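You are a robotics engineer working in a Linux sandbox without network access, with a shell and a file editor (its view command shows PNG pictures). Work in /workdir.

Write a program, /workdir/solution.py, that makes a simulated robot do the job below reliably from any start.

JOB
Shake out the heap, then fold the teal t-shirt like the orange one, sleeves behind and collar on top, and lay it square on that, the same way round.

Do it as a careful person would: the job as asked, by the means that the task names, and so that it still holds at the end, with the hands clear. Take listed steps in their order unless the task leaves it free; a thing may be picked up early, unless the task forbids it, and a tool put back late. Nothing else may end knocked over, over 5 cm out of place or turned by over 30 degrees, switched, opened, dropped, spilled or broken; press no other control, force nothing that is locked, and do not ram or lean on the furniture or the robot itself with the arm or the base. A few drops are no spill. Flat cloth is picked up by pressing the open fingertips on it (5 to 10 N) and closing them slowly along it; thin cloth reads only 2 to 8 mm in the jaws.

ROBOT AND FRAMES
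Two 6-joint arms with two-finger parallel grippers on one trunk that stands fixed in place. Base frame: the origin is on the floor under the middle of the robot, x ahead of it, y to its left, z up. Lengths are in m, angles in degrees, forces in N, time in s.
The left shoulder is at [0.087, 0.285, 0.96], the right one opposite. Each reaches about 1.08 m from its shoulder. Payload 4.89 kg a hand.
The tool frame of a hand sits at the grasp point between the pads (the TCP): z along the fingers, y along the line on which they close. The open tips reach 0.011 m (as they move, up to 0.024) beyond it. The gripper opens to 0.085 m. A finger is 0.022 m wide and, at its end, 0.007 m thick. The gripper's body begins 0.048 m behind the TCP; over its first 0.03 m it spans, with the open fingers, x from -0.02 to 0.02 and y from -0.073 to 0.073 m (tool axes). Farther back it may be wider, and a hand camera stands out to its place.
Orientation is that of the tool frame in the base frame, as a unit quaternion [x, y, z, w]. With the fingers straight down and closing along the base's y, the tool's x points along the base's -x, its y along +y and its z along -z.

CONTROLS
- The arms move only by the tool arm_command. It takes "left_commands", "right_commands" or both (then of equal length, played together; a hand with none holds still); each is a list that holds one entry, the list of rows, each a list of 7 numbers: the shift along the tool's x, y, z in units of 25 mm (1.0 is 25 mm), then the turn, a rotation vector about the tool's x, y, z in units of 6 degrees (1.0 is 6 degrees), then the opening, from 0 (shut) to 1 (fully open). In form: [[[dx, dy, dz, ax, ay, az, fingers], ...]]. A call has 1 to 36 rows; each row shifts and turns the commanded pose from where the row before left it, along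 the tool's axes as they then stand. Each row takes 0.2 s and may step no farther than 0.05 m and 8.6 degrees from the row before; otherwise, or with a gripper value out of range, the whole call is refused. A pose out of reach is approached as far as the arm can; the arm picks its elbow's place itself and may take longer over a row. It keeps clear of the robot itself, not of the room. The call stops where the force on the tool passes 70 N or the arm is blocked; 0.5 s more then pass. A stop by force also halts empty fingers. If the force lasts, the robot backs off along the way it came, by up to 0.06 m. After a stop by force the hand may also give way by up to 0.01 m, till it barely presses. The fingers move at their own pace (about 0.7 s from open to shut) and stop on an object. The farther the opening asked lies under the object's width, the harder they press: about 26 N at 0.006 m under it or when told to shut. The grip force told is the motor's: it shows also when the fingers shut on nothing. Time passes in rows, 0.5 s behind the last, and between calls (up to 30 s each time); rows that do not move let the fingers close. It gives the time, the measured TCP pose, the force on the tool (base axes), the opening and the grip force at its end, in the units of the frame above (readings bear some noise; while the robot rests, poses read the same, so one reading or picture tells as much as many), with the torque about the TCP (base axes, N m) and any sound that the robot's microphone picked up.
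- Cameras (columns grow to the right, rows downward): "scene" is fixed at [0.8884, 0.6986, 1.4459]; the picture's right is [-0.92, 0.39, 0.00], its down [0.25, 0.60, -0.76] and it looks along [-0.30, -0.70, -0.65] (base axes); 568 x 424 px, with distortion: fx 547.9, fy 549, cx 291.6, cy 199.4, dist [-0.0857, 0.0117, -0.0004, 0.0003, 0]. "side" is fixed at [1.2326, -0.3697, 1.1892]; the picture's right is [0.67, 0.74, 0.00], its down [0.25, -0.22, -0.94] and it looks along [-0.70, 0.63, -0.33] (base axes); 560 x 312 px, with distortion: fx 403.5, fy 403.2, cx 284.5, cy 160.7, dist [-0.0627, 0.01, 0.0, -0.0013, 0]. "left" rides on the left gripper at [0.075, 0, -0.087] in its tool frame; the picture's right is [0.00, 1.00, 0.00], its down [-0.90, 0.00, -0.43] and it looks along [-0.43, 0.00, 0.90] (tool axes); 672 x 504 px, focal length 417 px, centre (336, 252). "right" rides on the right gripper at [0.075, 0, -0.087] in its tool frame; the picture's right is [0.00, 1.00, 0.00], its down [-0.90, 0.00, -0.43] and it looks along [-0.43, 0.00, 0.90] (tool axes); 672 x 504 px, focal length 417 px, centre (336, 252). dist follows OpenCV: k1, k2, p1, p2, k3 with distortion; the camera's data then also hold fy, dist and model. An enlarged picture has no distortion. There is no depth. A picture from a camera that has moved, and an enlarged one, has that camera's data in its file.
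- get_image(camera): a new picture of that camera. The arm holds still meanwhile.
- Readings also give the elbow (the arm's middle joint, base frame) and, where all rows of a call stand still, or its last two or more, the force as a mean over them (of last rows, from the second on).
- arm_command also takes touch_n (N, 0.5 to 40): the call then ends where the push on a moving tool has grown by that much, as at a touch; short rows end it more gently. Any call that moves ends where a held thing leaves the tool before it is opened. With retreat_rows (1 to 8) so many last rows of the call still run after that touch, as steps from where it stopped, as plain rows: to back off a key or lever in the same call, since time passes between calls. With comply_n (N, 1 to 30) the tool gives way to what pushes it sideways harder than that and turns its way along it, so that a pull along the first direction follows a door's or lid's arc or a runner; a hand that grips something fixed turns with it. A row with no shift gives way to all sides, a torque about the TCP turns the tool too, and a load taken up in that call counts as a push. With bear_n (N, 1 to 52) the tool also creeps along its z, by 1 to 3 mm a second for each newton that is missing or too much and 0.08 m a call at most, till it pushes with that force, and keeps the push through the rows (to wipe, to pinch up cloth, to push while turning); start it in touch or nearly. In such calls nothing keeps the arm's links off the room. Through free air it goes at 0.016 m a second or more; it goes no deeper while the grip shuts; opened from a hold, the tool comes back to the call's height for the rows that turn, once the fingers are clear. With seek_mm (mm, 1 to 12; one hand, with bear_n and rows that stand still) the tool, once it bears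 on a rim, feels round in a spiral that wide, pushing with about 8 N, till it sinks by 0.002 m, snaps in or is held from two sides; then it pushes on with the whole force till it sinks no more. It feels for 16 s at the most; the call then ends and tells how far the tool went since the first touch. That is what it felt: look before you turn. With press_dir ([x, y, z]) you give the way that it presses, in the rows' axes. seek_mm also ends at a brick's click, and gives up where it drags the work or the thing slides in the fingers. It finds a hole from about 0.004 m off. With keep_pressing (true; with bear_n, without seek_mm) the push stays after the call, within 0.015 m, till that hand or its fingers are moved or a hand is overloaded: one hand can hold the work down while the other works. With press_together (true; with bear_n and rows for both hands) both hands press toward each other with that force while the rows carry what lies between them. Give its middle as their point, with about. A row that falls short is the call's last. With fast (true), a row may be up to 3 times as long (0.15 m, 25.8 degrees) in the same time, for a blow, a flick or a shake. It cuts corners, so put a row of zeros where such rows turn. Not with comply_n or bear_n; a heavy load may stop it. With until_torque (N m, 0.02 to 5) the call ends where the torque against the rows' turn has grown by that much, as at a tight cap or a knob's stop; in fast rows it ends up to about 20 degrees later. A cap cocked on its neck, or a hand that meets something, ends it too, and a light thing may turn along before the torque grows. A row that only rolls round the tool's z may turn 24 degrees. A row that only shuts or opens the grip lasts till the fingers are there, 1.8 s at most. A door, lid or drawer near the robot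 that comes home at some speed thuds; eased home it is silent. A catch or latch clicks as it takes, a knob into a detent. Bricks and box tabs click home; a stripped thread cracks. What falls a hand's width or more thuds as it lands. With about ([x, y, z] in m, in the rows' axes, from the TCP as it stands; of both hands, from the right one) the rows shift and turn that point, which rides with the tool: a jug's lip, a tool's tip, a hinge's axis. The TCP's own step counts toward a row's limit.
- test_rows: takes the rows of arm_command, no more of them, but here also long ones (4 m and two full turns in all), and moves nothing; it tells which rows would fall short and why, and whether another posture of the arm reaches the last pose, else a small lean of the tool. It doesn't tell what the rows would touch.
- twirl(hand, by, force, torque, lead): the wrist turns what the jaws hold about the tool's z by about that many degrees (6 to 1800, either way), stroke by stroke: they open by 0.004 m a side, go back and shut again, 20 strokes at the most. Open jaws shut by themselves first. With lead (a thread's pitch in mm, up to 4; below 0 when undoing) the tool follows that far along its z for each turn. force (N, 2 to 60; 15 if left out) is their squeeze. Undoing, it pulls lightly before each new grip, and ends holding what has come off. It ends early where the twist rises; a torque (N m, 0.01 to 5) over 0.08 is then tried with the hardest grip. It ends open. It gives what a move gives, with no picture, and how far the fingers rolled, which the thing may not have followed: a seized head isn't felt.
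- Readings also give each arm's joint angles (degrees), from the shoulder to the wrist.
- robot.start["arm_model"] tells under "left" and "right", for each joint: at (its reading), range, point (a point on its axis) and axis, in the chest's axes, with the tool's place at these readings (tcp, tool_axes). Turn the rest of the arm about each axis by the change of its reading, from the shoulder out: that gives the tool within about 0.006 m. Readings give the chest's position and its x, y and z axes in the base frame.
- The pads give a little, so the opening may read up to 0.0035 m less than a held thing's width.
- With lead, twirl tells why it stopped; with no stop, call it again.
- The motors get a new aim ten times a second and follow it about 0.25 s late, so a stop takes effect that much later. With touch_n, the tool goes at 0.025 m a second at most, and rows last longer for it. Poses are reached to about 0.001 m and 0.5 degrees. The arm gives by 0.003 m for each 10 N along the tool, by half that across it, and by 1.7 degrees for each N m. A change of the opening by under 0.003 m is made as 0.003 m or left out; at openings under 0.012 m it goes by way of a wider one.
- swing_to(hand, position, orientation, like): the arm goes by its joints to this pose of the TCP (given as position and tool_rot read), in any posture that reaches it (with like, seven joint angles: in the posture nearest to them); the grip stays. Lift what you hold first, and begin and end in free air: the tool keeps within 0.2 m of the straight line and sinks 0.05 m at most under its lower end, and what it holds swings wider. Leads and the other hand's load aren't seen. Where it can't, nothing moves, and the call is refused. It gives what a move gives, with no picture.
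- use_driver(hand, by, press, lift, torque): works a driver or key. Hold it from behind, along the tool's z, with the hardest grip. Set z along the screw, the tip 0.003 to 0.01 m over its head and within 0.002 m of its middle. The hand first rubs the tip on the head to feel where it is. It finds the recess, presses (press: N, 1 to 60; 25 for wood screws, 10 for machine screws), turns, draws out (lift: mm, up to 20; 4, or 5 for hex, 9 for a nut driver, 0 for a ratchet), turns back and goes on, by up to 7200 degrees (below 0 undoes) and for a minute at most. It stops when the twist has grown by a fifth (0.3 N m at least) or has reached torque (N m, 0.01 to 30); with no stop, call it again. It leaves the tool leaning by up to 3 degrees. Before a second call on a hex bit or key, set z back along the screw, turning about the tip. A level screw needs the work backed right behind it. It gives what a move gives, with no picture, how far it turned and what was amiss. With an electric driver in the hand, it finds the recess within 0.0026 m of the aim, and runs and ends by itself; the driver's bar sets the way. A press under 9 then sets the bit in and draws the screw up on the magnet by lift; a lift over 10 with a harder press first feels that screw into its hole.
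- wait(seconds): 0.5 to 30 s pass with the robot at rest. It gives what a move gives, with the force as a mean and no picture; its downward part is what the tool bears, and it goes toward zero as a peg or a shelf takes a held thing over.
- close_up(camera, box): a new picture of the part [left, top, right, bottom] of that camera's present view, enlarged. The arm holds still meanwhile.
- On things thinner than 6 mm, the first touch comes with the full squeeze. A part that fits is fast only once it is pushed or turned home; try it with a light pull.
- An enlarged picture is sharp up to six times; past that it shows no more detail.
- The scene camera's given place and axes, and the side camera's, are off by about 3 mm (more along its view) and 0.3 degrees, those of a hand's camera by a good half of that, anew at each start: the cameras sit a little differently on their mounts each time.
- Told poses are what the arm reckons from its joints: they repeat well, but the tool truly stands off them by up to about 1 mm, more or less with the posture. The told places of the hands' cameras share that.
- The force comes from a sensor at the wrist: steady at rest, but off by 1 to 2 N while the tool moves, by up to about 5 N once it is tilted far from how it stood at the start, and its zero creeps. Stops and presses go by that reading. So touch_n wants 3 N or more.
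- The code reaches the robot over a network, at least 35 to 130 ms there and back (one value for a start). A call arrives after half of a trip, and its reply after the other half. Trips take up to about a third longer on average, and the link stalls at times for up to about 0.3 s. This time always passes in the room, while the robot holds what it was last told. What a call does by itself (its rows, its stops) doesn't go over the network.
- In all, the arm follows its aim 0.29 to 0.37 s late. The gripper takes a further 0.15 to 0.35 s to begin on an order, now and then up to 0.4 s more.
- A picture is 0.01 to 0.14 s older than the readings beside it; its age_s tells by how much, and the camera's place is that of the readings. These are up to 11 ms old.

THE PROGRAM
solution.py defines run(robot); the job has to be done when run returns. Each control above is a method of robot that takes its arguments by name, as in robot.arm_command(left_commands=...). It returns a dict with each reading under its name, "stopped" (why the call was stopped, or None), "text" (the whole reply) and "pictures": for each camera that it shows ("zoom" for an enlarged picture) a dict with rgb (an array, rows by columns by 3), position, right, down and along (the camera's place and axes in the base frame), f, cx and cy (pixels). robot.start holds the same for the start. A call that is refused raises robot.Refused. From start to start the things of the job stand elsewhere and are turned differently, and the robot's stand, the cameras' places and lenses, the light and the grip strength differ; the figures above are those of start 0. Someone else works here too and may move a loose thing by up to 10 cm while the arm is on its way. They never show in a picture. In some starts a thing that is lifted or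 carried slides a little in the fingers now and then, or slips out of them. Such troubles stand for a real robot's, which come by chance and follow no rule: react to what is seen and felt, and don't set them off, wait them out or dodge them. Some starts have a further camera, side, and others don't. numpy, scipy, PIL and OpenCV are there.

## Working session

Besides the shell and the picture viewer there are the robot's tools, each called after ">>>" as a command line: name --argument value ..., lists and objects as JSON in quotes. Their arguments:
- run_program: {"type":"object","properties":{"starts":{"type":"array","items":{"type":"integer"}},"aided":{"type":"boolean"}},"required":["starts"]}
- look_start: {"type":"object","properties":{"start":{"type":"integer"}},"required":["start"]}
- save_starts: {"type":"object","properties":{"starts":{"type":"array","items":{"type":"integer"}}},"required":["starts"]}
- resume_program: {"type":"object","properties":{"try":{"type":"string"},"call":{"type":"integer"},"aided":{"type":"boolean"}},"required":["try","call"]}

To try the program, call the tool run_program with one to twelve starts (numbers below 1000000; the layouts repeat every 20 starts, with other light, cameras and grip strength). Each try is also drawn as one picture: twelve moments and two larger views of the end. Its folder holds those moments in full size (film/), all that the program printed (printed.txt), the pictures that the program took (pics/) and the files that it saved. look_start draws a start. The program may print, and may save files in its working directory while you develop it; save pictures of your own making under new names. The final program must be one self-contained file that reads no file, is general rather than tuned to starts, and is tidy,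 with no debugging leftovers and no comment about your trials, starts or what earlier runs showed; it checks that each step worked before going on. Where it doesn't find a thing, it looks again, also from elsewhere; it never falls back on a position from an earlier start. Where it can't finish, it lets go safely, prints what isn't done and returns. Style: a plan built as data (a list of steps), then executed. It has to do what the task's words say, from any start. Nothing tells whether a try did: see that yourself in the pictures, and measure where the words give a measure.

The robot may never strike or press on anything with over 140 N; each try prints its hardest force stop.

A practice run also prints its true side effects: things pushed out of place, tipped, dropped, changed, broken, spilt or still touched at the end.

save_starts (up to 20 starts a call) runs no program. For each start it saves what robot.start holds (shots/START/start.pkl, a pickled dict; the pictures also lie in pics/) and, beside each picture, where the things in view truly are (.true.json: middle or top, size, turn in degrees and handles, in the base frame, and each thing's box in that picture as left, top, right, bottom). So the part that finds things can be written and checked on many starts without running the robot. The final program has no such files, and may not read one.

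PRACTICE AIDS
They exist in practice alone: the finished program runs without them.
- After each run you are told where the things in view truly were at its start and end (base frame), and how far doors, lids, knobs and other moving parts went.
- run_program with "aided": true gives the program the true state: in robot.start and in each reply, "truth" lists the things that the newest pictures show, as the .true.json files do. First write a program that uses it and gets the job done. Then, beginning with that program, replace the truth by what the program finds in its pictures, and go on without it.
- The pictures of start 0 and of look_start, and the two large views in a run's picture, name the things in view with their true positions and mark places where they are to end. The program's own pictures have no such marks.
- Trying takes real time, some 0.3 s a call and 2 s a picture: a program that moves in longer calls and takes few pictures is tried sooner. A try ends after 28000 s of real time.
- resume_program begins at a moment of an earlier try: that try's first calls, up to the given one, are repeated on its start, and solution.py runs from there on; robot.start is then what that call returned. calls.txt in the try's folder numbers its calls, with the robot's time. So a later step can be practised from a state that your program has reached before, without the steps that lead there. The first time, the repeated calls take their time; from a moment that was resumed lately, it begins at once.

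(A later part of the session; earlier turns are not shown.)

```bash
cd /workdir && cat dev/core.py
```

```text
"""Shake out the heaped teal t-shirt, fold it like the orange one and lay it square on that."""
from contextlib import suppress
from dataclasses import dataclass
from typing import Callable

import cv2
import numpy as np
from scipy import ndimage
from scipy.spatial.transform import Rotation

# ------------------------------------------------------------------ the robot

HANDS = ('left', 'right')
OTHER = {'left': 'right', 'right': 'left'}
ARM_BASE = {'left': np.array([0.06, 0.42]), 'right': np.array([0.06, -0.42])}
SHOULDER_Z, ARM_OFFSET, ARM_SPAN, WRIST_LINK, TOOL_LENGTH = 0.96, 0.134, 0.808, 0.10, 0.242
CAMERA_IN_TOOL = np.array([0.075, 0.0, -0.087])
FINGERS_DOWN = np.diag([-1.0, 1.0, -1.0])
OPEN, THINNEST_HOLD = 0.085, 0.0007
KEEP = np.nan


class Trouble(Exception):
    """A step did not work; the text says what was seen or felt."""


class Missed(Trouble):
    """The fingers took no hold, so the cloth lies as it lay."""


def unit(angle):
    return np.array([np.cos(np.radians(angle)), np.sin(np.radians(angle))])


def angle_of(vector):
    return np.degrees(np.arctan2(vector[1], vector[0]))


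def wrap(angle, period=360.0):
    return (angle + period / 2) % period - period / 2


def heading(hand, xy):
    return angle_of(np.asarray(xy[:2]) - ARM_BASE[hand])


def pose(xy=(KEEP, KEEP), z=KEEP, yaw=KEEP, lean=(KEEP, KEEP), gap=KEEP):
    """A hand's pose as one vector; what is left out stays as it is.

    yaw: turn about the vertical (at 0 the fingers close along y); lean: a level vector, in
    degrees, toward which the fingers are then tipped; gap: the opening in m.
    """
    return np.array([xy[0], xy[1], z, yaw, lean[0], lean[1], gap], float)


def axes_of(p):
    tip = Rotation.from_rotvec([p[5], -p[4], 0], degrees=True)
    return (tip * Rotation.from_euler('z', p[3], degrees=True)).as_matrix() @ FINGERS_DOWN


def in_reach(hand, p):
    along = axes_of(p)[:, 2]
    wrist = p[:3] - TOOL_LENGTH * along
    level = wrist[:2] - ARM_BASE[hand]
    distance = max(np.linalg.norm(level), ARM_OFFSET)
    aside = np.degrees(np.arcsin(ARM_OFFSET / distance)) * (1 if hand == 'left' else -1)
    link = np.array([-along[2], along[:2] @ unit(angle_of(level) + aside)])
    joint = np.array([np.sqrt(distance ** 2 - ARM_OFFSET ** 2), wrist[2] - SHOULDER_Z])
    return np.linalg.norm(joint - WRIST_LINK * link / np.linalg.norm(link)) <= ARM_SPAN


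def leaned_to_reach(hand, p):
    """The pose, tipped away from the arm's base as little as is needed to get there; failing that, nearer."""
    q, away = p.copy(), unit(heading(hand, p))
    while not in_reach(hand, q) and np.linalg.norm(q[4:6]) < (88 if p[2] > SHOULDER_Z else 50):
        q[4:6] += 2 * away
    while not in_reach(hand, q) and (q[:2] - ARM_BASE[hand]) @ away > 0.3:
        q[:2] -= 0.005 * away
    return q


def tip_depth(p):
    """How far the lowest fingertip corner lies under the TCP."""
    up = np.abs(axes_of(p)[2])
    return up @ [0.011, p[6] / 2 + 0.007, 0.024 - 0.013 * (p[6] / OPEN) ** 2]


class Arms:
    """Moves the hands along waypoints given in the base frame."""

    def __init__(self, robot):
        self.robot = robot
        self.readings = robot.start
        self.gap = self.gaps_as_read()
        self.yaw = {h: 0.0 for h in HANDS}      # within half a turn of how far each wrist is wound

    def opening(self, hand):
        return self.readings[hand + '_opening']

    def gaps_as_read(self):
        return {h: min(self.opening(h), OPEN) if self.opening(h) > 0.015 else 0.0 for h in HANDS}

    def holds(self, hand):
        return self.gap[hand] == 0 and self.opening(hand) >= THINNEST_HOLD

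    def now(self, hand):
        at = np.array(self.readings[hand + '_position'])
        axes = Rotation.from_quat(self.readings[hand + '_tool_rot']).as_matrix()
        lean = np.degrees(np.arccos(np.clip(-axes[2, 2], -1, 1))) * unit(angle_of(axes[:, 2]))
        upright = (axes_of(pose(yaw=0, lean=lean)) @ FINGERS_DOWN).T @ axes
        yaw = self.yaw[hand] + wrap(angle_of(-upright[:, 0]) - self.yaw[hand])
        return pose(at, at[2], yaw, lean, self.gap[hand])

    def move(self, paths, step=0.048, **options):
        """Runs each hand's waypoints, leg by leg together.

        step: the length of a row, for all legs or for each; one over 5 cm makes it a fast move.
        """
        legs = max(len(path) for path in paths.values())
        steps = np.broadcast_to(step, legs)
        fast = steps.max() > 0.05
        tracks = {h: [self.now(h)] for h in paths}
        for leg, step in enumerate(steps):
            goals, rows = {}, 1
            for hand, path in paths.items():
                here, goal = tracks[hand][-1], path[min(leg, len(path) - 1)]
                goal = np.where(np.isnan(goal), here, goal)
                goals[hand] = goal = goal if 'bear_n' in options else leaned_to_reach(hand, goal)
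                change = goal - here
                turn = abs(change[3]) + np.linalg.norm(change[4:6])
                rows = max(rows, np.linalg.norm(change[:3]) / step, turn / (22 if step > 0.05 else 8.3))
            for hand, track in tracks.items():
                track += list(np.linspace(track[-1], goals[hand], int(np.ceil(rows - 1e-6)) + 1)[1:])
        commands = {h + '_commands': self.rows(track) for h, track in tracks.items()}
        if fast:
            options['fast'] = True
        for first in range(0, len(tracks[hand]) - 1, 36):
            part = {name: [rows[first:first + 36]] for name, rows in commands.items()}
            self.readings = self.robot.arm_command(**part, **options)
            short = 0.0
            for hand, track in tracks.items():
                goal = track[first:first + 37][-1]
                self.yaw[hand] = (track[first][3] + goal[3]) / 2
                short = max(short, np.linalg.norm(self.now(hand)[:3] - goal[:3]))
            if short > 0.008 and 'touch_n' not in options: note('    short', round(short, 3), self.readings['text'][-300:].replace('\n', ' / '))
            if 'touch_n' not in options and (self.readings['stopped'] or short > 0.04):
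                self.gap = self.gaps_as_read()
                raise Trouble(self.readings['stopped'] or 'a hand did not get where it was sent')
        for hand, track in tracks.items():
            self.gap[hand] = track[-1][6]

    @staticmethod
    def rows(track):
        rows = []
        for a, b in zip(track, track[1:]):
            back = axes_of(a).T
            turn = Rotation.from_matrix(back @ axes_of(b)).as_rotvec(degrees=True)
            row = [*back @ (b[:3] - a[:3]) / 0.025, *turn / 6, np.clip(b[6] / OPEN, 0, 1)]
            rows.append([round(float(x), 5) for x in row])
        return rows

    def picture(self, camera):
        return self.robot.get_image(camera=camera)['pictures'][camera]


# ------------------------------------------------------------------ pictures

CELL = 0.002
MAP_X, MAP_Y = np.arange(0.44, 1.30, CELL), np.arange(-0.34, 0.96, CELL)


def channels(picture):
    return np.moveaxis(cv2.GaussianBlur(picture['rgb'], (3, 3), 0).astype(np.float32) + 2, -1, 0)


def teal_pixels(picture):
    r, g, b = channels(picture)
    return (g > 1.27 * r) & (b > 0.97 * r) & (b > 0.58 * g) & (b < 1.06 * g)


def orange_pixels(picture):
    r, g, b = channels(picture)
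    return (r > 1.3 * g) & (g > 1.4 * b) & (r > 50)


def largest_patch(mask):
    """The largest connected patch, its holes filled."""
    clean = cv2.morphologyEx(mask.astype(np.uint8), cv2.MORPH_OPEN, np.ones((3, 3), np.uint8))
    clean = cv2.morphologyEx(clean, cv2.MORPH_CLOSE, np.ones((3, 3), np.uint8))
    outlines = cv2.findContours(clean, cv2.RETR_EXTERNAL, cv2.CHAIN_APPROX_NONE)[0]
    patch = np.zeros(mask.shape, np.uint8)
    if outlines:
        cv2.drawContours(patch, [max(outlines, key=cv2.contourArea)], 0, 1, cv2.FILLED)
    return patch > 0


def print_pixels(picture, cloth):
    """The chest print: light spots that the cloth surrounds."""
    patch = largest_patch(cloth)
    if not patch.any():
        return patch
    green = channels(picture)[1]
    return patch & ~cloth & (green > 1.2 * np.median(green[patch]))


def sample(picture, mask, points):
    """The mask's value where the picture shows each of the points."""
    ray = points - picture['position']
    depth = np.maximum(ray @ picture['along'], 1e-6)
    x, y = ray @ picture['right'] / depth, ray @ picture['down'] / depth
    k1, k2 = picture['dist'][:2] if 'dist' in picture else (0, 0)
    r2 = np.minimum(x * x + y * y, 2)
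    bend = 1 + k1 * r2 + k2 * r2 * r2
    col = np.floor(picture['cx'] + picture['f'] * x * bend).astype(int)
    row = np.floor(picture['cy'] + picture.get('fy', picture['f']) * y * bend).astype(int)
    inside = (col >= 0) & (col < mask.shape[1]) & (row >= 0) & (row < mask.shape[0])
    return inside & mask[np.where(inside, row, 0), np.where(inside, col, 0)]


def map_of(picture, mask, z):
    """A picture's mask as seen from straight above, for things at the height z."""
    return sample(picture, mask, np.stack(np.broadcast_arrays(MAP_X[:, None], MAP_Y[None], z), -1))


def points_of(top_view):
    rows, cols = np.nonzero(top_view)
    return np.stack([MAP_X[rows], MAP_Y[cols]], 1)


def lowest_tip(pictures, holder):
    """Where hanging cloth can be taken just above its lowest point, from its silhouettes.

    One picture gives no depth, so the cloth is then taken to hang straight under its holder.
    """
    span = np.arange(-0.18, 0.18, 0.006)
    heights = np.arange(holder[2] - 0.66, holder[2] - 0.12, 0.006)
    points = np.stack(np.meshgrid(holder[0] + span, holder[1] + span, heights), -1).reshape(-1, 3)
    if len(pictures) == 1:
        points = points[np.abs((points - holder)[:, :2] @ unit(angle_of(pictures[0]['along']))) < 0.01]
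    for picture in pictures:
        points = points[sample(picture, largest_patch(teal_pixels(picture)), points)]
    if len(points) < 30:
        raise Trouble('no cloth hangs from the hand')
    bottom = np.sort(points[:, 2])[2]
    end = points[points[:, 2] <= bottom + 0.007]
    end = end[np.argmin(np.linalg.norm(end - np.median(end, 0), axis=1))]
    near = (np.linalg.norm(points[:, :2] - end[:2], axis=1) < 0.03) & (points[:, 2] < bottom + 0.025)
    return np.append(points[near, :2].mean(0), bottom + 0.022)


# ------------------------------------------------------------------ shapes on the table

# The shirt's pattern: u runs across from its middle, v down from the tips of its collar.
COLLAR, CUFF, HEM = np.array([0.059, 0.0]), np.array([0.270, 0.118]), np.array([0.167, 0.475])
# Its edge from corner to corner: how far along (and how much that may vary), how sharp a bend (and ditto).
CUFF_TO_ARMPIT = [(0.10, 0.013, 72, 15), (0.042, 0.016, -65, 20)]
CUFF_TO_COLLAR = [(-0.238, 0.018, 40, 14), (-0.06, 0.02, -10, 6), (-0.06, 0.02, 38, 16)]
ARMPIT_TO_HEM = [(0.27, 0.02, 80, 15)]
NEAR, FAR = -1, 1


@dataclass
class Lie:
    """Where the pattern lies: the top of its collar, the direction of its hem, and which side counts as u > 0."""
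    origin: np.ndarray
    turn: float
    side: int = FAR

    @classmethod
    def through(cls, origin, uv, xy, side):
        """The lie with this origin in which the pattern's point uv lies toward xy."""
        return cls(origin, angle_of(xy - origin) - side * angle_of(uv[::-1]), side)

    def direction(self, uv):
        return np.asarray(uv) @ np.array([self.side * unit(self.turn + 90), unit(self.turn)])

    def place(self, uv):
        return self.origin + self.direction(uv)

    def in_pattern(self, xy):
        return (np.asarray(xy) - self.origin) @ self.direction(np.eye(2)).T


@dataclass
class Box:
    """The rectangle round a folded shirt; ahead is the direction of its collar end."""
    middle: np.ndarray
    ahead: float
    length: float
    width: float

    @classmethod
    def around(cls, points, roughly_ahead):
        def at(ahead):
            axes = np.array([unit(ahead), unit(ahead + 90)])
            low, high = np.percentile(points @ axes.T, [0.2, 99.8], axis=0)
            return cls((low + high) / 2 @ axes, ahead, *(high - low + CELL))
        return min((at(roughly_ahead + turn) for turn in np.arange(-40, 40.1, 0.5)), key=lambda b: b.length * b.width)

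    def place(self, along, across=0.0):
        return self.middle + along * unit(self.ahead) + across * unit(self.ahead + 90)

    def lie(self):
        return Lie(self.place(self.length / 2), self.ahead + 180)


class Outline:
    """A cloth's edge as a ring of evenly spaced points; on the given side it runs from the collar to the hem."""

    def __init__(self, cloth, side):
        cells = max(cv2.findContours(cloth.astype(np.uint8), cv2.RETR_EXTERNAL, cv2.CHAIN_APPROX_NONE)[0], key=len)[:, 0]
        ring = np.stack([MAP_X[cells[:, 1]], MAP_Y[cells[:, 0]]], 1)[::-side]
        ring = ndimage.gaussian_filter1d(ring, 1.0, 0, mode='wrap')
        run = np.append(0, np.cumsum(np.linalg.norm(np.diff(ring, axis=0), axis=1)))
        self.points = np.stack([np.interp(np.arange(0, run[-1], CELL), run, c) for c in ring.T], 1)
        ahead = angle_of((np.roll(self.points, -9, 0) - self.points).T)
        self.bend = side * wrap(np.roll(ahead, 9) - ahead)
        self.side = side

    def at(self, index, further=0.0):
        return self.points[np.round(np.asarray(index) + further / CELL).astype(int) % len(self.points)]

    def corners(self):
        return np.nonzero((self.bend == ndimage.maximum_filter1d(self.bend, 15, mode='wrap')) & (self.bend > 40))[0]

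    def follow(self, start, legs):
        """Finds corner after corner of the pattern's edge; returns their indices and how badly they fit."""
        found, misfit = [], 0.0
        for length, give, bend, sway in legs:
            run = np.arange(max(abs(length) - 2.5 * give, 0.014), abs(length) + 2.5 * give, CELL)
            index = start + np.round(np.sign(length) * run / CELL).astype(int)
            sharpness = self.bend[index % len(self.bend)] / bend
            detour = run - np.linalg.norm(self.at(index) - self.at(start), axis=1)
            cost = (((run - abs(length)) / give) ** 2 + (np.maximum(1 - sharpness, 0) * bend / sway) ** 2
                    + (detour / (0.002 + 0.03 * abs(length))) ** 2 + 1 - sharpness)
            start = index[cost.argmin()]
            found.append(start)
            misfit += min(cost.min(), 9)
        return found, misfit


class Sleeve:
    """One side of the shirt, traced along the outline from a corner that is taken for the top of its cuff."""

    def __init__(self, outline, cuff):
        self.outline, self.cuff = outline, cuff
        (self.cuff_low, armpit), under = outline.follow(cuff, CUFF_TO_ARMPIT)
        (self.neck, _, across), over = outline.follow(cuff, CUFF_TO_COLLAR)
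        (self.hem,), self.hem_misfit = outline.follow(armpit, ARMPIT_TO_HEM)
        corner = min(((outline.bend[cuff] - 80) / 15) ** 2, 9)
        self.misfit = corner + under + over
        self.lie = Lie.through(outline.at([self.neck, across]).mean(0), CUFF, outline.at(cuff), outline.side)

    def shoulder_spot(self, u):
        """Where to pinch the shoulder, that far from the shirt's middle."""
        edge = self.outline.at(np.interp(u, (COLLAR[0], CUFF[0]), (self.neck, self.cuff)))
        return edge + self.lie.direction((0, 0.022))

    def lies_flat(self):
        """Whether the side runs straight down to a square hem; the lie is then set by that corner."""
        lie = Lie.through(self.lie.origin, HEM, self.outline.at(self.hem), self.lie.side)
        hem = lie.in_pattern(self.outline.at(self.hem, np.arange(0.008, 0.22, CELL)))[:, 1]
        note('    flat', round(self.hem_misfit, 1), np.round([hem[0], np.ptp(hem[:50]), np.ptp(hem)], 3))
        flat = self.hem_misfit < 3 and hem[0] > HEM[1] - 0.025 and np.ptp(hem[:50]) < 0.015 and np.ptp(hem) < 0.028
        if flat:
            self.lie = lie
        return flat


class View:
    """A cloth as seen from straight above."""

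    def __init__(self, picture, colour, z):
        pixels = colour(picture)
        self.cloth = largest_patch(map_of(picture, pixels, z))
        self.area = self.cloth.sum() * CELL ** 2
        self.points = points_of(self.cloth)
        self.chest_print = points_of(map_of(picture, print_pixels(picture, pixels), z) & self.cloth)

    @property
    def face_up(self):
        return len(self.chest_print) * CELL ** 2 > 0.001

    def sleeves(self, side):
        outline = Outline(self.cloth, side)
        return [Sleeve(outline, corner) for corner in outline.corners()]

    def free_sleeve(self, side, hem_toward):
        """The sleeve that shows best in the outline, of a shirt whose hem lies roughly that way; or None."""
        sleeves = [s for s in self.sleeves(side) if s.misfit < 12 and abs(wrap(s.lie.turn - hem_toward)) <= 45]
        return min(sleeves, key=lambda s: s.misfit, default=None)

    def nearest_tip(self, least_x):
        """A spot just inside the tip that lies nearest to the robot beyond that x, and the way into the cloth there."""
        points = self.points[self.points[:, 0] > min(least_x, np.median(self.points[:, 0]))]
        front = points[points[:, 0] < points[:, 0].min() + 0.003]
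        tip = front[np.argsort(front[:, 1])[len(front) // 2]]
        inward = angle_of(points[np.linalg.norm(points - tip, axis=1) < 0.07].mean(0) - tip)
        return tip + 0.033 * unit(inward), inward

    def outermost(self, near, outward, within):
        """The cloth's outermost point in a direction, close to where a corner is expected."""
        points = self.points[np.linalg.norm(self.points - near, axis=1) < within]
        if len(points) < 20:
            raise Trouble('a corner of the shirt is not where its outline puts it')
        out = points @ outward
        return points[out > out.max() - 0.003].mean(0)

    def innermost(self, least_x):
        """The point that lies deepest inside the part of the cloth beyond that x."""
        depth = ndimage.distance_transform_edt(self.cloth & (MAP_X[:, None] > least_x))
        return points_of(depth == depth.max())[0]

    def extent(self, lie, axis, at):
        """The cloth's least and greatest u (axis 0) or v (axis 1) where the other one is near at."""
        uv = lie.in_pattern(self.points)
        band = uv[np.abs(uv[:, 1 - axis] - at) < 0.008, axis]
        if len(band) < 20:
            raise Trouble('a part of the shirt is not where it was laid')
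        return np.array([band.min(), band.max()])

    def folded_box(self):
        """The box of a folded shirt that lies face up: its print sits away from the collar."""
        if not self.face_up:
            raise Trouble('the folded shirt shows no print')
        return Box.around(self.points, angle_of(self.points.mean(0) - self.chest_print.mean(0)))
```

```bash
cd /workdir && cat dev/job.py
```

```text
# ------------------------------------------------------------------ the job

TABLE_Z, TABLE_EDGE, PILE_TOP = 0.74, 0.58, 0.785
OVERHEAD = pose((0.655, 0.16), 1.315, 0, (0, 0), OPEN)
OVER_PILE = pose((0.655, 0.56), 1.315, 0, (0, 0), OPEN)
RIGHT_ASIDE = pose((0.55, -0.20), 1.00, 0, (0, 0), OPEN)
HANG_AT, HANG_Z = {'left': (0.74, 0.20), 'right': (0.76, 0.05)}, 1.48
LOOK_FROM = {'left': -60.0, 'right': 75.0}
TAKE_FROM = {'left': -15.0, 'right': 30.0}
SIDE = {'left': 1, 'right': -1}
PINCH_GAP = 0.042
SWINGS = [(0.05, 0.05), (-0.04, 0), (0.05, 0.05), (-0.04, 0), (0, 0)]
SLEEVE_HOLD, SHOULDER_HOLD = 0.195, 0.125
FIRST_FOLD, SECOND_FOLD = {'left': 0.112, 'right': 0.098}, {'left': 0.124, 'right': 0.104}
HALF_WIDTH, FOLDED_LENGTH = 0.105, 0.24
FOLDED_Y, MEETING_POINT = -0.02, np.array([0.76, 0.235])
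TRAY_HALF_WIDTH, TRAY_GYRATION = 0.125, 0.15


def level_hand(at, z, direction, gap=KEEP, lean=78):
    return pose(at, z, direction, lean * unit(direction), gap)


def watching(target, direction, distance):
    """The pose whose camera faces the target from that level distance."""
    p = level_hand((0, 0), 0, direction, OPEN, 70)
    p[:3] = target - distance * np.append(unit(direction), 0) - axes_of(p) @ CAMERA_IN_TOOL
    return p


def first_watch(hand):
    return watching(np.append(HANG_AT[OTHER[hand]], HANG_Z - 0.36), LOOK_FROM[hand], 0.42)


def advanced(p, by, gap=KEEP):
    """The pose moved along its own fingers."""
    at = p[:3] + by * axes_of(p)[:, 2]
    return pose(at, at[2], p[3], p[4:6], gap)


def raised(p, by):
    return p + pose((0, 0), by, 0, (0, 0), 0)


def resting(p, surface):
    """The pose at the height where its lowest fingertip touches the surface."""
    return pose(p[:2], surface + tip_depth(p), p[3], p[4:6], p[6])


def shutting(p):
    """Waypoints that shut the fingers, inching on so that no row waits for them."""
    return [advanced(p, 0.001 * k, 0) for k in range(1, 6)]


@dataclass
class Line:
    """Both hands holding cloth along y: the left one at y, the right one a span from it."""
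    y: float
    span: float

    def at(self, x, height, lean, left_ahead=(0, 0)):
        return {'left': pose((x + left_ahead[0], self.y), TABLE_Z + height + left_ahead[1], -90, (lean, 0)),
                'right': pose((x, self.y - self.span), TABLE_Z + height, 90, (lean, 0))}


class Job:
    def __init__(self, robot):
        self.arms = Arms(robot)
        self.view = self.pile = self.home = self.collar_y = None

    # ---- looking

    def look(self, z=TABLE_Z + 0.004, places=(OVERHEAD, OVER_PILE), colour=teal_pixels):
        """Looks down from one place after another till the cloth is in view."""
        for place in places:
            aside = {} if self.arms.holds('right') else {'right': [RIGHT_ASIDE]}
            self.arms.move({'left': [place], **aside}, step=0.13)
            self.view = View(self.arms.picture('left'), colour, z)
            if self.view.area > 0.015:
                return self.view
        raise Trouble('the shirt is not in view')

    def see_pile(self, places=(OVER_PILE, OVERHEAD)):
        view = self.look(PILE_TOP - 0.005, places, orange_pixels)
        self.pile = view.folded_box()
        self.collar_y = min(0.38, view.points[:, 1].min() - 0.025)

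    def see_sleeve(self, side, hem_toward=-90):
        sleeve = self.look().free_sleeve(side, hem_toward)
        if not sleeve:
            raise Trouble('no sleeve lies free')
        return sleeve

    def see_flat_shirt(self):
        sleeve = self.view.free_sleeve(FAR, -90) if self.arms.now('left')[2] > 1.3 else self.see_sleeve(FAR)
        if not (sleeve and self.view.face_up and sleeve.lies_flat()):
            raise Trouble('the shirt does not lie flat')
        return sleeve

    def see_one_side_folded(self):
        sleeve = self.see_sleeve(FAR)
        if self.view.face_up or not sleeve.lies_flat():
            raise Trouble('the shirt does not lie flat on its chest')
        folds = [-self.view.extent(sleeve.lie, 0, v)[0] for v in (0.07, 0.25, 0.43)]
        note('    folds', np.round(folds, 3), sleeve.lie)
        if np.abs(np.array(folds) - HALF_WIDTH).max() > 0.022:
            raise Trouble('the first side is not folded straight')
        return sleeve

    def see_folded(self, thickness, ahead, length):
        """The box of the shirt, which has to fill a rectangle of that length and the pile's width."""
        view = self.look(TABLE_Z + thickness)
        box = Box.around(view.points, ahead)
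        note('    box', np.round([*box.middle, box.ahead, box.length, box.width, view.area / (box.length * box.width)], 3).tolist())
        if abs(box.length - length) > 0.06 or abs(box.width - 2 * HALF_WIDTH) > 0.06 or view.area < 0.7 * box.length * box.width:
            raise Trouble('the folds do not lie square')
        return box

    # ---- taking hold, carrying and letting go

    def check_held(self, *hands):
        for hand in hands:
            if not self.arms.holds(hand):
                raise Trouble(f'the {hand} hand holds no cloth')

    def check_taken(self, *hands):
        if not all(self.arms.holds(h) for h in hands):
            self.let_go(*hands)
            raise Missed('the fingers shut on no cloth')

    def come_down(self, poses):
        self.arms.move({h: [raised(p, by) for by in (0.08, 0.081, 0.02, 0)] for h, p in poses.items()},
                       step=(0.12, 0.12, 0.03, 0.02))

    def pinch(self, spots, surface=TABLE_Z + 0.004):
        """Presses open fingertips on the cloth and shuts them along it."""
        usual = pose(z=surface + 0.025, lean=(0, 0), gap=PINCH_GAP)
        self.come_down({h: resting(leaned_to_reach(h, np.where(np.isnan(p), usual, p)), surface + 0.002) for h, p in spots.items()})
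        paths = {}
        for hand in spots:
            p = self.arms.now(hand)
            inching = 0.0004 * unit(p[3])
            paths[hand] = [p] * 4 + [pose(p[:2] + k * inching, gap=p[6] * max(0, 1 - k / 5)) for k in range(1, 9)]
        self.arms.move(paths, bear_n=7)
        self.check_taken(*spots)

    def carry(self, holds, step=0.048):
        self.arms.move({h: [p[h] for p in holds] for h in holds[0]}, step)
        self.check_held(*holds[0])

    def let_go(self, *hands, gap=0.03, brush=None):
        """Opens the fingers and draws them out of the cloth: backward, or by the level way given as brush."""
        paths = {}
        for hand in hands:
            p = self.arms.now(hand)
            out = -0.04 * axes_of(p)[:, 2] if brush is None else np.append(brush, 0.002)
            paths[hand] = [pose(p[:2] + k * out[:2], p[2] + k * out[2], gap=gap) for k in (0.04, 0.08, 0.12, 0.16, 0.6, 1)]
            paths[hand].append(pose(z=p[2] + out[2] + 0.048))
        self.arms.move(paths)

    def lifting(self, hand):
        return self.arms.holds(hand) and self.arms.now(hand)[2] > TABLE_Z + 0.12

    def come_clear(self):
        """After a mishap the hands let go, except for one that would drop the shirt or alone still has it."""
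        keeps_right = self.lifting('right') or (self.arms.holds('right') and not self.arms.holds('left'))
        keeper = 'right' if keeps_right else 'left' if self.lifting('left') else None
        hands = [h for h in HANDS if h != keeper and self.arms.gap[h] < OPEN]
        if hands:
            self.let_go(*hands, gap=OPEN if keeper else 0.06)

    # ---- shaking out

    def pick_up(self):
        """Takes a heap by its top and a spread shirt by a corner; returns the hand that has it."""
        for hand in HANDS:
            if self.lifting(hand):
                return hand
        if self.arms.holds('right'):
            self.let_go('right', gap=0.05)
        view = self.look()
        spot, inward = view.nearest_tip(TABLE_EDGE + 0.01)
        if view.area > 0.045 and self.surface_at(spot) == TABLE_Z:
            hand = 'left' if np.linalg.norm(spot - ARM_BASE['left']) < 0.93 or spot[1] > 0 else 'right'
            self.arms.move({OTHER[hand]: [first_watch(OTHER[hand])]}, step=0.12)
            self.pinch({hand: pose(spot, yaw=wrap(inward - heading(hand, spot), 180) + heading(hand, spot))})
            return hand
        camera = self.arms.now('left')[:2] - [CAMERA_IN_TOOL[0], 0]
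        spot = camera + (view.points.mean(0) - camera) * 0.93
        hand = 'left' if spot[1] > 0.35 or np.linalg.norm(spot - ARM_BASE['right']) > 1.05 else 'right'
        watch = {OTHER[hand]: [first_watch(OTHER[hand])]}
        if view.area < 0.04:
            grip = leaned_to_reach(hand, pose(spot, TABLE_Z + 0.10, heading(hand, spot), (0, 0), OPEN))
            self.arms.move({hand: [advanced(grip, -0.11, OPEN)], **watch}, step=0.12)
            self.arms.move({hand: [grip] + shutting(grip)})
        if not self.arms.holds(hand):
            spot = view.innermost(TABLE_EDGE + 0.01)
            self.arms.move(watch, step=0.12)
            self.pinch({hand: pose(spot, yaw=heading(hand, spot))}, self.surface_at(spot) + 0.025)
        return hand

    def surface_at(self, xy):
        on_tray = np.all(np.abs(self.pile.lie().in_pattern(xy) - [0, self.pile.length / 2]) < [0.16, 0.18])
        return PILE_TOP if on_tray else TABLE_Z

    def hang_from(self, hand):
        up = pose(z=max(self.arms.now(hand)[2], TABLE_Z + 0.25))
        hanging = level_hand(HANG_AT[hand], HANG_Z, heading(hand, HANG_AT[hand]), lean=85)
        other = OTHER[hand]
        self.arms.move({hand: [up, hanging], other: [pose(gap=OPEN), first_watch(other)]}, step=(0.048, 0.08))
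        self.check_held(hand)

    def take_lowest(self, hand):
        """Takes the lowest tip of the cloth that hangs from the other hand; returns the length between the hands."""
        holder = self.arms.now(OTHER[hand])[:3]
        for attempt in range(3):
            if attempt:
                self.arms.move({hand: [advanced(self.arms.now(hand), -0.12, OPEN), first_watch(hand)]}, step=(0.04, 0.1))
            pictures = [self.arms.picture(hand)]
            rough = np.append(holder[:2], lowest_tip(pictures, holder)[2])
            for direction in np.linspace(LOOK_FROM[hand], TAKE_FROM[hand], 3)[1:]:
                self.arms.move({hand: [watching(rough, direction, 0.30)]}, step=0.1)
                pictures.append(self.arms.picture(hand))
            tip = lowest_tip(pictures, holder) + attempt * np.append(0.015 * unit(TAKE_FROM[hand]), 0.012)
            grip = leaned_to_reach(hand, level_hand(tip, tip[2], TAKE_FROM[hand], OPEN))
            self.arms.move({hand: [raised(advanced(grip, -0.09), -0.03), grip] + shutting(grip)})
            self.check_held(OTHER[hand])
            if self.arms.holds(hand):
                return np.linalg.norm(holder - tip)
        self.arms.move({hand: [advanced(self.arms.now(hand), -0.12, OPEN)]})
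        self.carry([{OTHER[hand]: pose((0.78, 0.14), TABLE_Z + 0.09, 0, (0, 0))}])
        self.let_go(OTHER[hand], gap=OPEN)
        raise Trouble('the lowest tip of the hanging shirt could not be taken')

    def hand_over(self, giver, length):
        """Brings the hands side by side, where the giver lets go."""
        apart = min(0.3, 0.85 * length)
        paths = {h: [pose((0.75, 0.12 + SIDE[h] * apart / 2), 1.36)] for h in HANDS}
        back = -0.10 * unit(self.arms.now(giver)[3])
        paths[giver] += [pose(paths[giver][0][:2] + back * k, gap=OPEN) for k in (0.02, 0.04, 0.06, 0.08, 1)]
        self.arms.move(paths)

    def open_heap(self):
        """Works the hands to opposite corners and lays the shirt down stretched; the right hand keeps its hold."""
        holder = self.pick_up()
        for turn in range(3):
            self.hang_from(holder)
            length = self.take_lowest(OTHER[holder])
            note('    length', round(length, 3))
            if length > 0.452 or turn == 2:
                break
            self.hand_over(holder, length)
            holder = OTHER[holder]
        half = min(0.485 * length, 0.24)
        middle, ways = min(0.14, self.collar_y - half), {'left': 0, 'right': 20}
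        self.carry([{h: pose((x, middle + SIDE[h] * half), TABLE_Z + height, ways[h], lean * unit(ways[h])) for h in HANDS}
                    for x, height, lean in [(0.60, 0.42, 50), (0.57, 0.33, 40), (0.885, 0.05, 25)]])
        self.let_go('left', gap=0.05)

    # ---- spreading

    def lift_line(self, shoulder_u, hem_u, longest):
        """Lifts the shirt by the shoulder and the hem that the hands hold, and draws it taut."""
        apart = np.linalg.norm(self.arms.now('left')[:2] - self.arms.now('right')[:2])
        line = Line(self.collar_y - np.interp(shoulder_u, (COLLAR[0], CUFF[0]), (0, CUFF[1])) - 0.022, min(apart + 0.005, longest - 0.05))
        height = hem_u + CUFF[0] + 0.06
        self.carry([{h: pose(z=TABLE_Z + 0.10) for h in HANDS}, line.at(0.82, height, 10, (0, shoulder_u - hem_u))], (0.048, 0.07))
        self.arms.move({'right': [pose((0.82, line.y - longest))]}, step=0.005, touch_n=3)
        self.check_held(*HANDS)
        note('    span', round(line.span, 3), round(line.y - self.arms.now('right')[1], 3))
        line.span = line.y - self.arms.now('right')[1] - 0.008
        return line, height

    def draw_out(self, line, top, shoulder_u, hem_u, end):
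        """Lays the hanging shirt down from its lower edge on, drawing it toward the robot."""
        path = [(1.02, top - 0.01, 90), (0.93, hem_u + HEM[0] + 0.04, 90), (end + 0.045, 0.06, 135), (end, 0.036, 170)]
        self.carry([line.at(x, height, 40, (shoulder_u - hem_u) * unit(slant)) for x, height, slant in path])
        self.let_go(*HANDS)

    def shake_and_lay(self, shoulder_u, hem_u):
        line, top = self.lift_line(shoulder_u, hem_u, 0.405 + 0.55 * (SLEEVE_HOLD - shoulder_u))
        self.carry([line.at(0.86 + dx, top + dz, 10, (0, shoulder_u - hem_u)) for dx, dz in SWINGS], 0.14)
        self.draw_out(line, top, shoulder_u, hem_u, 0.585)

    def pinch_side(self, lie, shoulder, hem):
        self.pinch({'left': pose(shoulder, yaw=wrap(lie.turn)), 'right': pose(hem, yaw=min(wrap(lie.turn + 180), 100))})

    def shake_out(self):
        """Shakes the shirt by its free sleeve and the hem corner that the right hand still holds."""
        sleeve = self.see_sleeve(NEAR, -60)
        if self.view.area < 0.08:
            raise Trouble('the shirt lies bunched')
        self.check_held('right')
        self.pinch({'left': pose(sleeve.shoulder_spot(SLEEVE_HOLD), yaw=wrap(sleeve.lie.turn))})
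        self.shake_and_lay(SLEEVE_HOLD, HEM[0] - 0.015)

    def shoulder_spot(self, lie, u):
        return lie.place((u, self.view.extent(lie, 1, u)[0] + 0.025))

    def far_hem_corner(self, lie):
        return self.view.outermost(lie.place(HEM), lie.direction((0.5, 0.87)), 0.2)

    def shake_by_shoulders(self, lie):
        """Lets the shirt hang by both shoulders, so that folds drop out of its hem; returns how it then lies."""
        near = min(SHOULDER_HOLD, lie.origin[0] - TABLE_EDGE - 0.025)
        if near < COLLAR[0]:
            raise Trouble('a shoulder hangs over the edge of the table')
        yaw = wrap(lie.turn + 90)
        self.pinch({'left': pose(self.shoulder_spot(lie, SHOULDER_HOLD), yaw=yaw, gap=0.034),
                    'right': pose(self.shoulder_spot(lie, -near), yaw=yaw, lean=35 * unit(yaw), gap=0.034)})

        def held(y, height, lean):
            return {'left': pose((0.85, y), TABLE_Z + height - 0.3 * (SHOULDER_HOLD - near) * height, 0, (lean, -0.4 * lean)),
                    'right': pose((0.85 - SHOULDER_HOLD - near, y), TABLE_Z + height, 0, (35 + 1.15 * lean, 0.4 * lean))}
        self.carry([held(0.28, 0.12, 0), held(0.12, 0.52, 35)], (0.048, 0.07))
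        self.carry([held(0.12 + dy, 0.52 + dz, 35) for dy, dz in SWINGS], 0.14)
        end = self.collar_y - 0.04
        self.carry([held(end - 0.43, 0.49, 42), held(end - 0.36, 0.40, 38), held(end - 0.04, 0.07, 0), held(end, 0.04, 0)])
        self.let_go(*HANDS)
        self.look()
        return Lie(np.array([0.85 - SHOULDER_HOLD, self.collar_y]), -90)

    def spread(self):
        """Turns the shirt over by its far side until it lies flat, chest up."""
        if any(self.arms.holds(h) for h in HANDS):
            raise Trouble('the shirt hangs from one hand')
        for turn in range(5):
            sleeve = self.see_sleeve(FAR)
            flat, lie = sleeve.lies_flat(), sleeve.lie
            if flat and self.view.face_up:
                return
            corner = sleeve.outline.at(sleeve.hem) if sleeve.hem_misfit < 3 else self.far_hem_corner(lie)
            shoulder, u = sleeve.shoulder_spot(SLEEVE_HOLD), SLEEVE_HOLD
            if not flat and (turn % 2 or lie.in_pattern(corner)[1] < 0.36):
                lie = self.shake_by_shoulders(lie)
                corner, shoulder, u = self.far_hem_corner(lie), self.shoulder_spot(lie, SHOULDER_HOLD), SHOULDER_HOLD
            self.pinch_side(lie, shoulder, corner - lie.direction((0.025, 0.02)))
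            self.shake_and_lay(u, HEM[0] - 0.03)
        raise Trouble('the shirt does not come to lie flat')

    # ---- folding

    def fold_first_side(self):
        """Lifts the far fold line, so that the sleeve drops behind, and lays the shirt on its chest."""
        sleeve, (shoulder_u, hem_u) = self.see_flat_shirt(), FIRST_FOLD.values()
        hem = sleeve.outline.at(sleeve.hem, HEM[0] - hem_u) - sleeve.lie.direction((0, 0.015))
        self.pinch_side(sleeve.lie, sleeve.shoulder_spot(shoulder_u), hem)
        self.draw_out(*self.lift_line(shoulder_u, hem_u, 0.455), shoulder_u, hem_u, 0.62)

    def fold_over(self, ends, heights):
        """Carries what each hand holds over in an arc of that height, and lets go."""
        starts = {h: self.arms.now(h) for h in ends}
        holds = []
        for angle in np.linspace(0, 180, 9)[1:]:
            part = np.repeat([(1 - unit(angle)[0]) / 2, angle / 180, KEEP], [2, 4, 1])
            holds.append({h: raised(p + part * (ends[h] - p), heights[h] * unit(angle)[1]) for h, p in starts.items()})
        self.carry(holds, 0.04)
        self.let_go(*HANDS)

    def fold_second_side(self):
        """Takes the far cuff and hem corner over to the shirt's back."""
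        sleeve = self.see_one_side_folded()
        lie, outline = sleeve.lie, sleeve.outline
        along = angle_of(outline.at(sleeve.cuff_low) - outline.at(sleeve.cuff))
        corner = outline.at(sleeve.hem) - lie.direction((0.014, 0.013))
        self.pinch({'left': pose(outline.at(sleeve.cuff, 0.022) + 0.02 * unit(along - 90), yaw=wrap(along + 90) - 90, gap=0.034),
                    'right': pose(corner, yaw=wrap(lie.turn + 180), gap=0.034)})
        held = {'left': CUFF - 0.02 * unit(31) + 0.022 * unit(121), 'right': (HEM[0] - 0.014, lie.in_pattern(corner)[1])}
        ends = {h: resting(pose(lie.place((2 * SECOND_FOLD[h] - u, v)), 0, self.arms.now(h)[3], (50, 0), 0.03), TABLE_Z + 0.018)
                for h, (u, v) in held.items()}
        self.fold_over(ends, {h: 0.92 * (u - SECOND_FOLD[h]) for h, (u, _) in held.items()})

    def fold_hem_up(self):
        """Takes both ends of the hem over to the shoulders."""
        lie = self.see_folded(0.007, 90, HEM[1]).lie()
        (low, high), shoulders = self.view.extent(lie, 0, 0.44), self.view.extent(lie, 0, 0.08)
        spots, ends, yaw = {}, {}, wrap(lie.turn + 90)
        for hand, u in {'left': high - 0.022, 'right': low + 0.022}.items():
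            hem = self.view.extent(lie, 1, u)[1]
            spots[hand] = pose(lie.place((u, hem - 0.02)), yaw=yaw, lean={'left': (0, 0), 'right': (35, 0)}[hand], gap=0.034)
            target = lie.place((u + shoulders.mean() - (low + high) / 2, VAR['hem']))
            ends[hand] = resting(pose(target, 0, yaw, {'left': (0, -30), 'right': (35, 0)}[hand], 0.03), TABLE_Z + 0.018)
        self.pinch(spots, TABLE_Z + 0.007)
        self.fold_over(ends, {h: 0.13 for h in HANDS})

    # ---- onto the pile

    def turn_to_edge(self):
        """Presses open fingertips on the folded shirt and turns it till its open end overhangs the table's edge."""
        box = self.see_folded(0.014, 90, FOLDED_LENGTH)
        self.length = box.length
        goal = np.array([TABLE_EDGE - VAR['overhang'] + box.length / 2, FOLDED_Y])
        holds = []
        for part in np.linspace(0, 1, 11):
            ahead = np.interp(part, (0.05, 0.8), (box.ahead, 180))
            x = np.interp(part, (0, 0.25, 0.6, 1), (box.middle[0], 0.75, 0.735, goal[0]))
            middle = np.array([x, np.interp(part, (0, 0.8), (box.middle[1], goal[1]))]) - 0.022 * unit(ahead)
            across = ahead - 72
            holds.append({h: pose(middle + SIDE[h] * 0.07 * unit(across), KEEP, across - 180 * (h == 'left'),
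                                  {'left': -10, 'right': 30}[h] * unit(across), 0.078) for h in HANDS})
        self.come_down({h: resting(p, TABLE_Z + 0.012) for h, p in holds[0].items()})
        self.arms.move({h: [self.arms.now(h)] * 5 + [p[h] for p in holds[1:]] for h in HANDS}, step=0.018, bear_n=VAR['press'])
        self.arms.move({h: [pose(z=self.arms.now(h)[2] + 0.003, gap=OPEN), pose(z=TABLE_Z + 0.12)] for h in HANDS})

    def push_tray(self, goal):
        """Pushes the tray by a long side with both fingertips, set where it takes no twist, till the pile lies in that box."""
        pile = self.pile
        shift, turn = goal.middle - pile.middle, goal.ahead - pile.ahead
        side = np.sign(shift @ unit(pile.ahead + 90))
        slant = np.radians(wrap(angle_of(shift) - pile.ahead - turn / 2 - side * 90))
        along = side * (TRAY_GYRATION ** 2 * np.radians(turn) / np.linalg.norm(shift) + TRAY_HALF_WIDTH * np.sin(slant)) / np.cos(slant)

        def behind(part, clear=0.0):
            box = Box(pile.middle + part * shift, pile.ahead + part * turn, 0, 0)
            at = box.place(np.clip(along, -0.08, 0.08), -side * (TRAY_HALF_WIDTH + 0.011 + clear))
            return resting(pose(at, 0, box.ahead + side * 90, (0, 0), OPEN), TABLE_Z + 0.003)
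        self.arms.move({'left': [raised(behind(0, 0.03), 0.16)]}, step=0.12)
        self.come_down({'left': behind(0, 0.03)})
        path = [behind(0, -0.004), *map(behind, (0.25, 0.5, 0.75, 0.95, 1)), behind(1, 0.02), raised(behind(1, 0.03), 0.14)]
        self.arms.move({'left': path}, step=(0.012, 0.025, 0.025, 0.025, 0.025, 0.008, 0.02, 0.048))

    def fetch_pile(self):
        """The pile stands out of the right hand's reach, so its tray is slid beside the folded shirt."""
        self.see_pile()
        self.home = self.home or self.pile
        self.push_tray(Box(MEETING_POINT, np.clip(self.pile.ahead, -6, 2), 0, 0))

    def lay_on_pile(self):
        """Takes all layers at both overhanging corners, and turns the folded shirt over onto the pile."""
        self.see_pile((OVERHEAD, OVER_PILE))
        pile, box = self.pile, self.see_folded(0.012, 180, FOLDED_LENGTH)
        lie, inward = box.lie(), VAR['inward']
        low, high = self.view.extent(lie, 0, 0.07)
        x, y, half = TABLE_EDGE - 0.03, lie.place(((low + high) / 2, 0.04))[1], (high - low) / 2 - VAR['inset']
        hang = box.place(-box.length / 2)[0] - x - 0.022
        note('    hang', round(hang, 3), round(half, 3))

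        def hold(middle, z, pitch, ahead=0.0, gap=KEEP):
            """Both hands at the corners, their fingers tipped that far forward from straight down."""
            poses = {}
            for hand in HANDS:
                way = np.array([unit(pitch)[1], -SIDE[hand] * np.tan(np.radians(inward)), unit(pitch)[0]])
                lean = np.degrees(np.arctan2(np.linalg.norm(way[:2]), way[2])) * unit(ahead + angle_of(way))
                poses[hand] = pose(middle + SIDE[hand] * half * unit(ahead + 90), z, ahead - SIDE[hand] * (90 + inward * pitch / 90), lean, gap)
            return poses
        grips = hold(np.array([x, y]), TABLE_Z + VAR['grip'], VAR['pitch'], gap=OPEN)
        self.arms.move({h: [raised(advanced(p, -0.07), 0.15), advanced(p, -0.07)] for h, p in grips.items()}, step=(0.1, 0.048))
        self.arms.move({h: [p, *shutting(p)] for h, p in grips.items()}, step=0.025)
        self.arms.picture('left')
        self.arms.picture('scene')
        self.check_taken(*HANDS)
        half += 0.003
        self.carry([hold(np.array([x + part * hang, y]), TABLE_Z + up * hang + 0.02, pitch)
                    for part, up, pitch in [(0.03, 0.2, 72), (0.2, 0.62, 48), (0.45, 0.95, 22), (0.6, 1.4, 0)]], 0.035)
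        self.arms.picture('scene')
        fold = VAR['fold'] - pile.length / 2
        tips = [(0, hang + 0.025), (0, hang + 0.024), (0, hang + 0.023), (0.01, hang - 0.005), (0.05 + VAR['bulge'] * 0.7, hang - 0.045),
                (0.10 + VAR['bulge'], hang - 0.10), (hang - 0.022, 0.042), (hang - 0.008, VAR['low'])]
        holds = [hold(pile.place(fold + by), PILE_TOP + up + 0.022, VAR['back'] * by / hang, pile.ahead) for by, up in tips]
        self.carry(holds, 0.025)
        self.arms.picture('scene')
        self.let_go(*HANDS, gap=0.04, brush=VAR['brush'] * unit(pile.ahead))

    def result(self, places):
        pile = self.pile
        view = self.look(PILE_TOP + 0.014, places)
        box = Box.around(view.points, pile.ahead)
        off = box.middle - pile.middle
        note('    result', np.round([off @ unit(pile.ahead), off @ unit(pile.ahead + 90), box.ahead - pile.ahead, box.length, box.width, view.area / (box.length * box.width)], 3).tolist(), pile)

    def return_pile(self):
        self.result((OVERHEAD,))
        self.push_tray(Box(self.home.place(0, 0.006), self.home.ahead, 0, 0))
        self.pile = self.home
        self.result((OVER_PILE,))
        self.side_view()

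    def side_view(self):
        self.arms.move({'left': [pose(self.pile.middle - [0.2, 0], 0.93, 0, (35, 0))]}, step=0.1)
        self.arms.picture('left')


# ------------------------------------------------------------------ the plan

@dataclass
class Step:
    """One step of the plan. It first looks whether the step before it has worked; if not, the plan goes back."""
    what: str
    do: Callable
    back_to: Callable


PLAN = [
    Step('find the pile', Job.see_pile, Job.see_pile),
    Step('open the heap', Job.open_heap, Job.open_heap),
    Step('shake the shirt out', Job.shake_out, Job.open_heap),
    Step('spread it flat', Job.spread, Job.open_heap),
    Step('fold one side behind', Job.fold_first_side, Job.spread),
    Step('fold the other side behind', Job.fold_second_side, Job.open_heap),
    Step('fold the hem up behind', Job.fold_hem_up, Job.open_heap),
    Step('turn its open end to the edge', Job.turn_to_edge, Job.open_heap),
    Step('slide the pile alongside', Job.fetch_pile, Job.open_heap),
    Step('lay it on the pile', Job.lay_on_pile, Job.open_heap),
    Step('slide the pile back', Job.return_pile, Job.open_heap),
]
MOST_MISHAPS = 20


def execute(job, robot):
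    index = mishaps = misses = 0
    while index < len(PLAN) and mishaps < MOST_MISHAPS:
        step = PLAN[index]
        try:
            step.do(job)
            index, misses = index + 1, 0
        except (Trouble, robot.Refused) as trouble:
            note('TROUBLE', repr(trouble))
            mishaps, misses = mishaps + 1, misses + 1
            with suppress(Trouble, robot.Refused):
                job.come_clear()
            if not isinstance(trouble, Missed) or misses > 2:
                index, misses = [s.do for s in PLAN].index(step.back_to), 0
```

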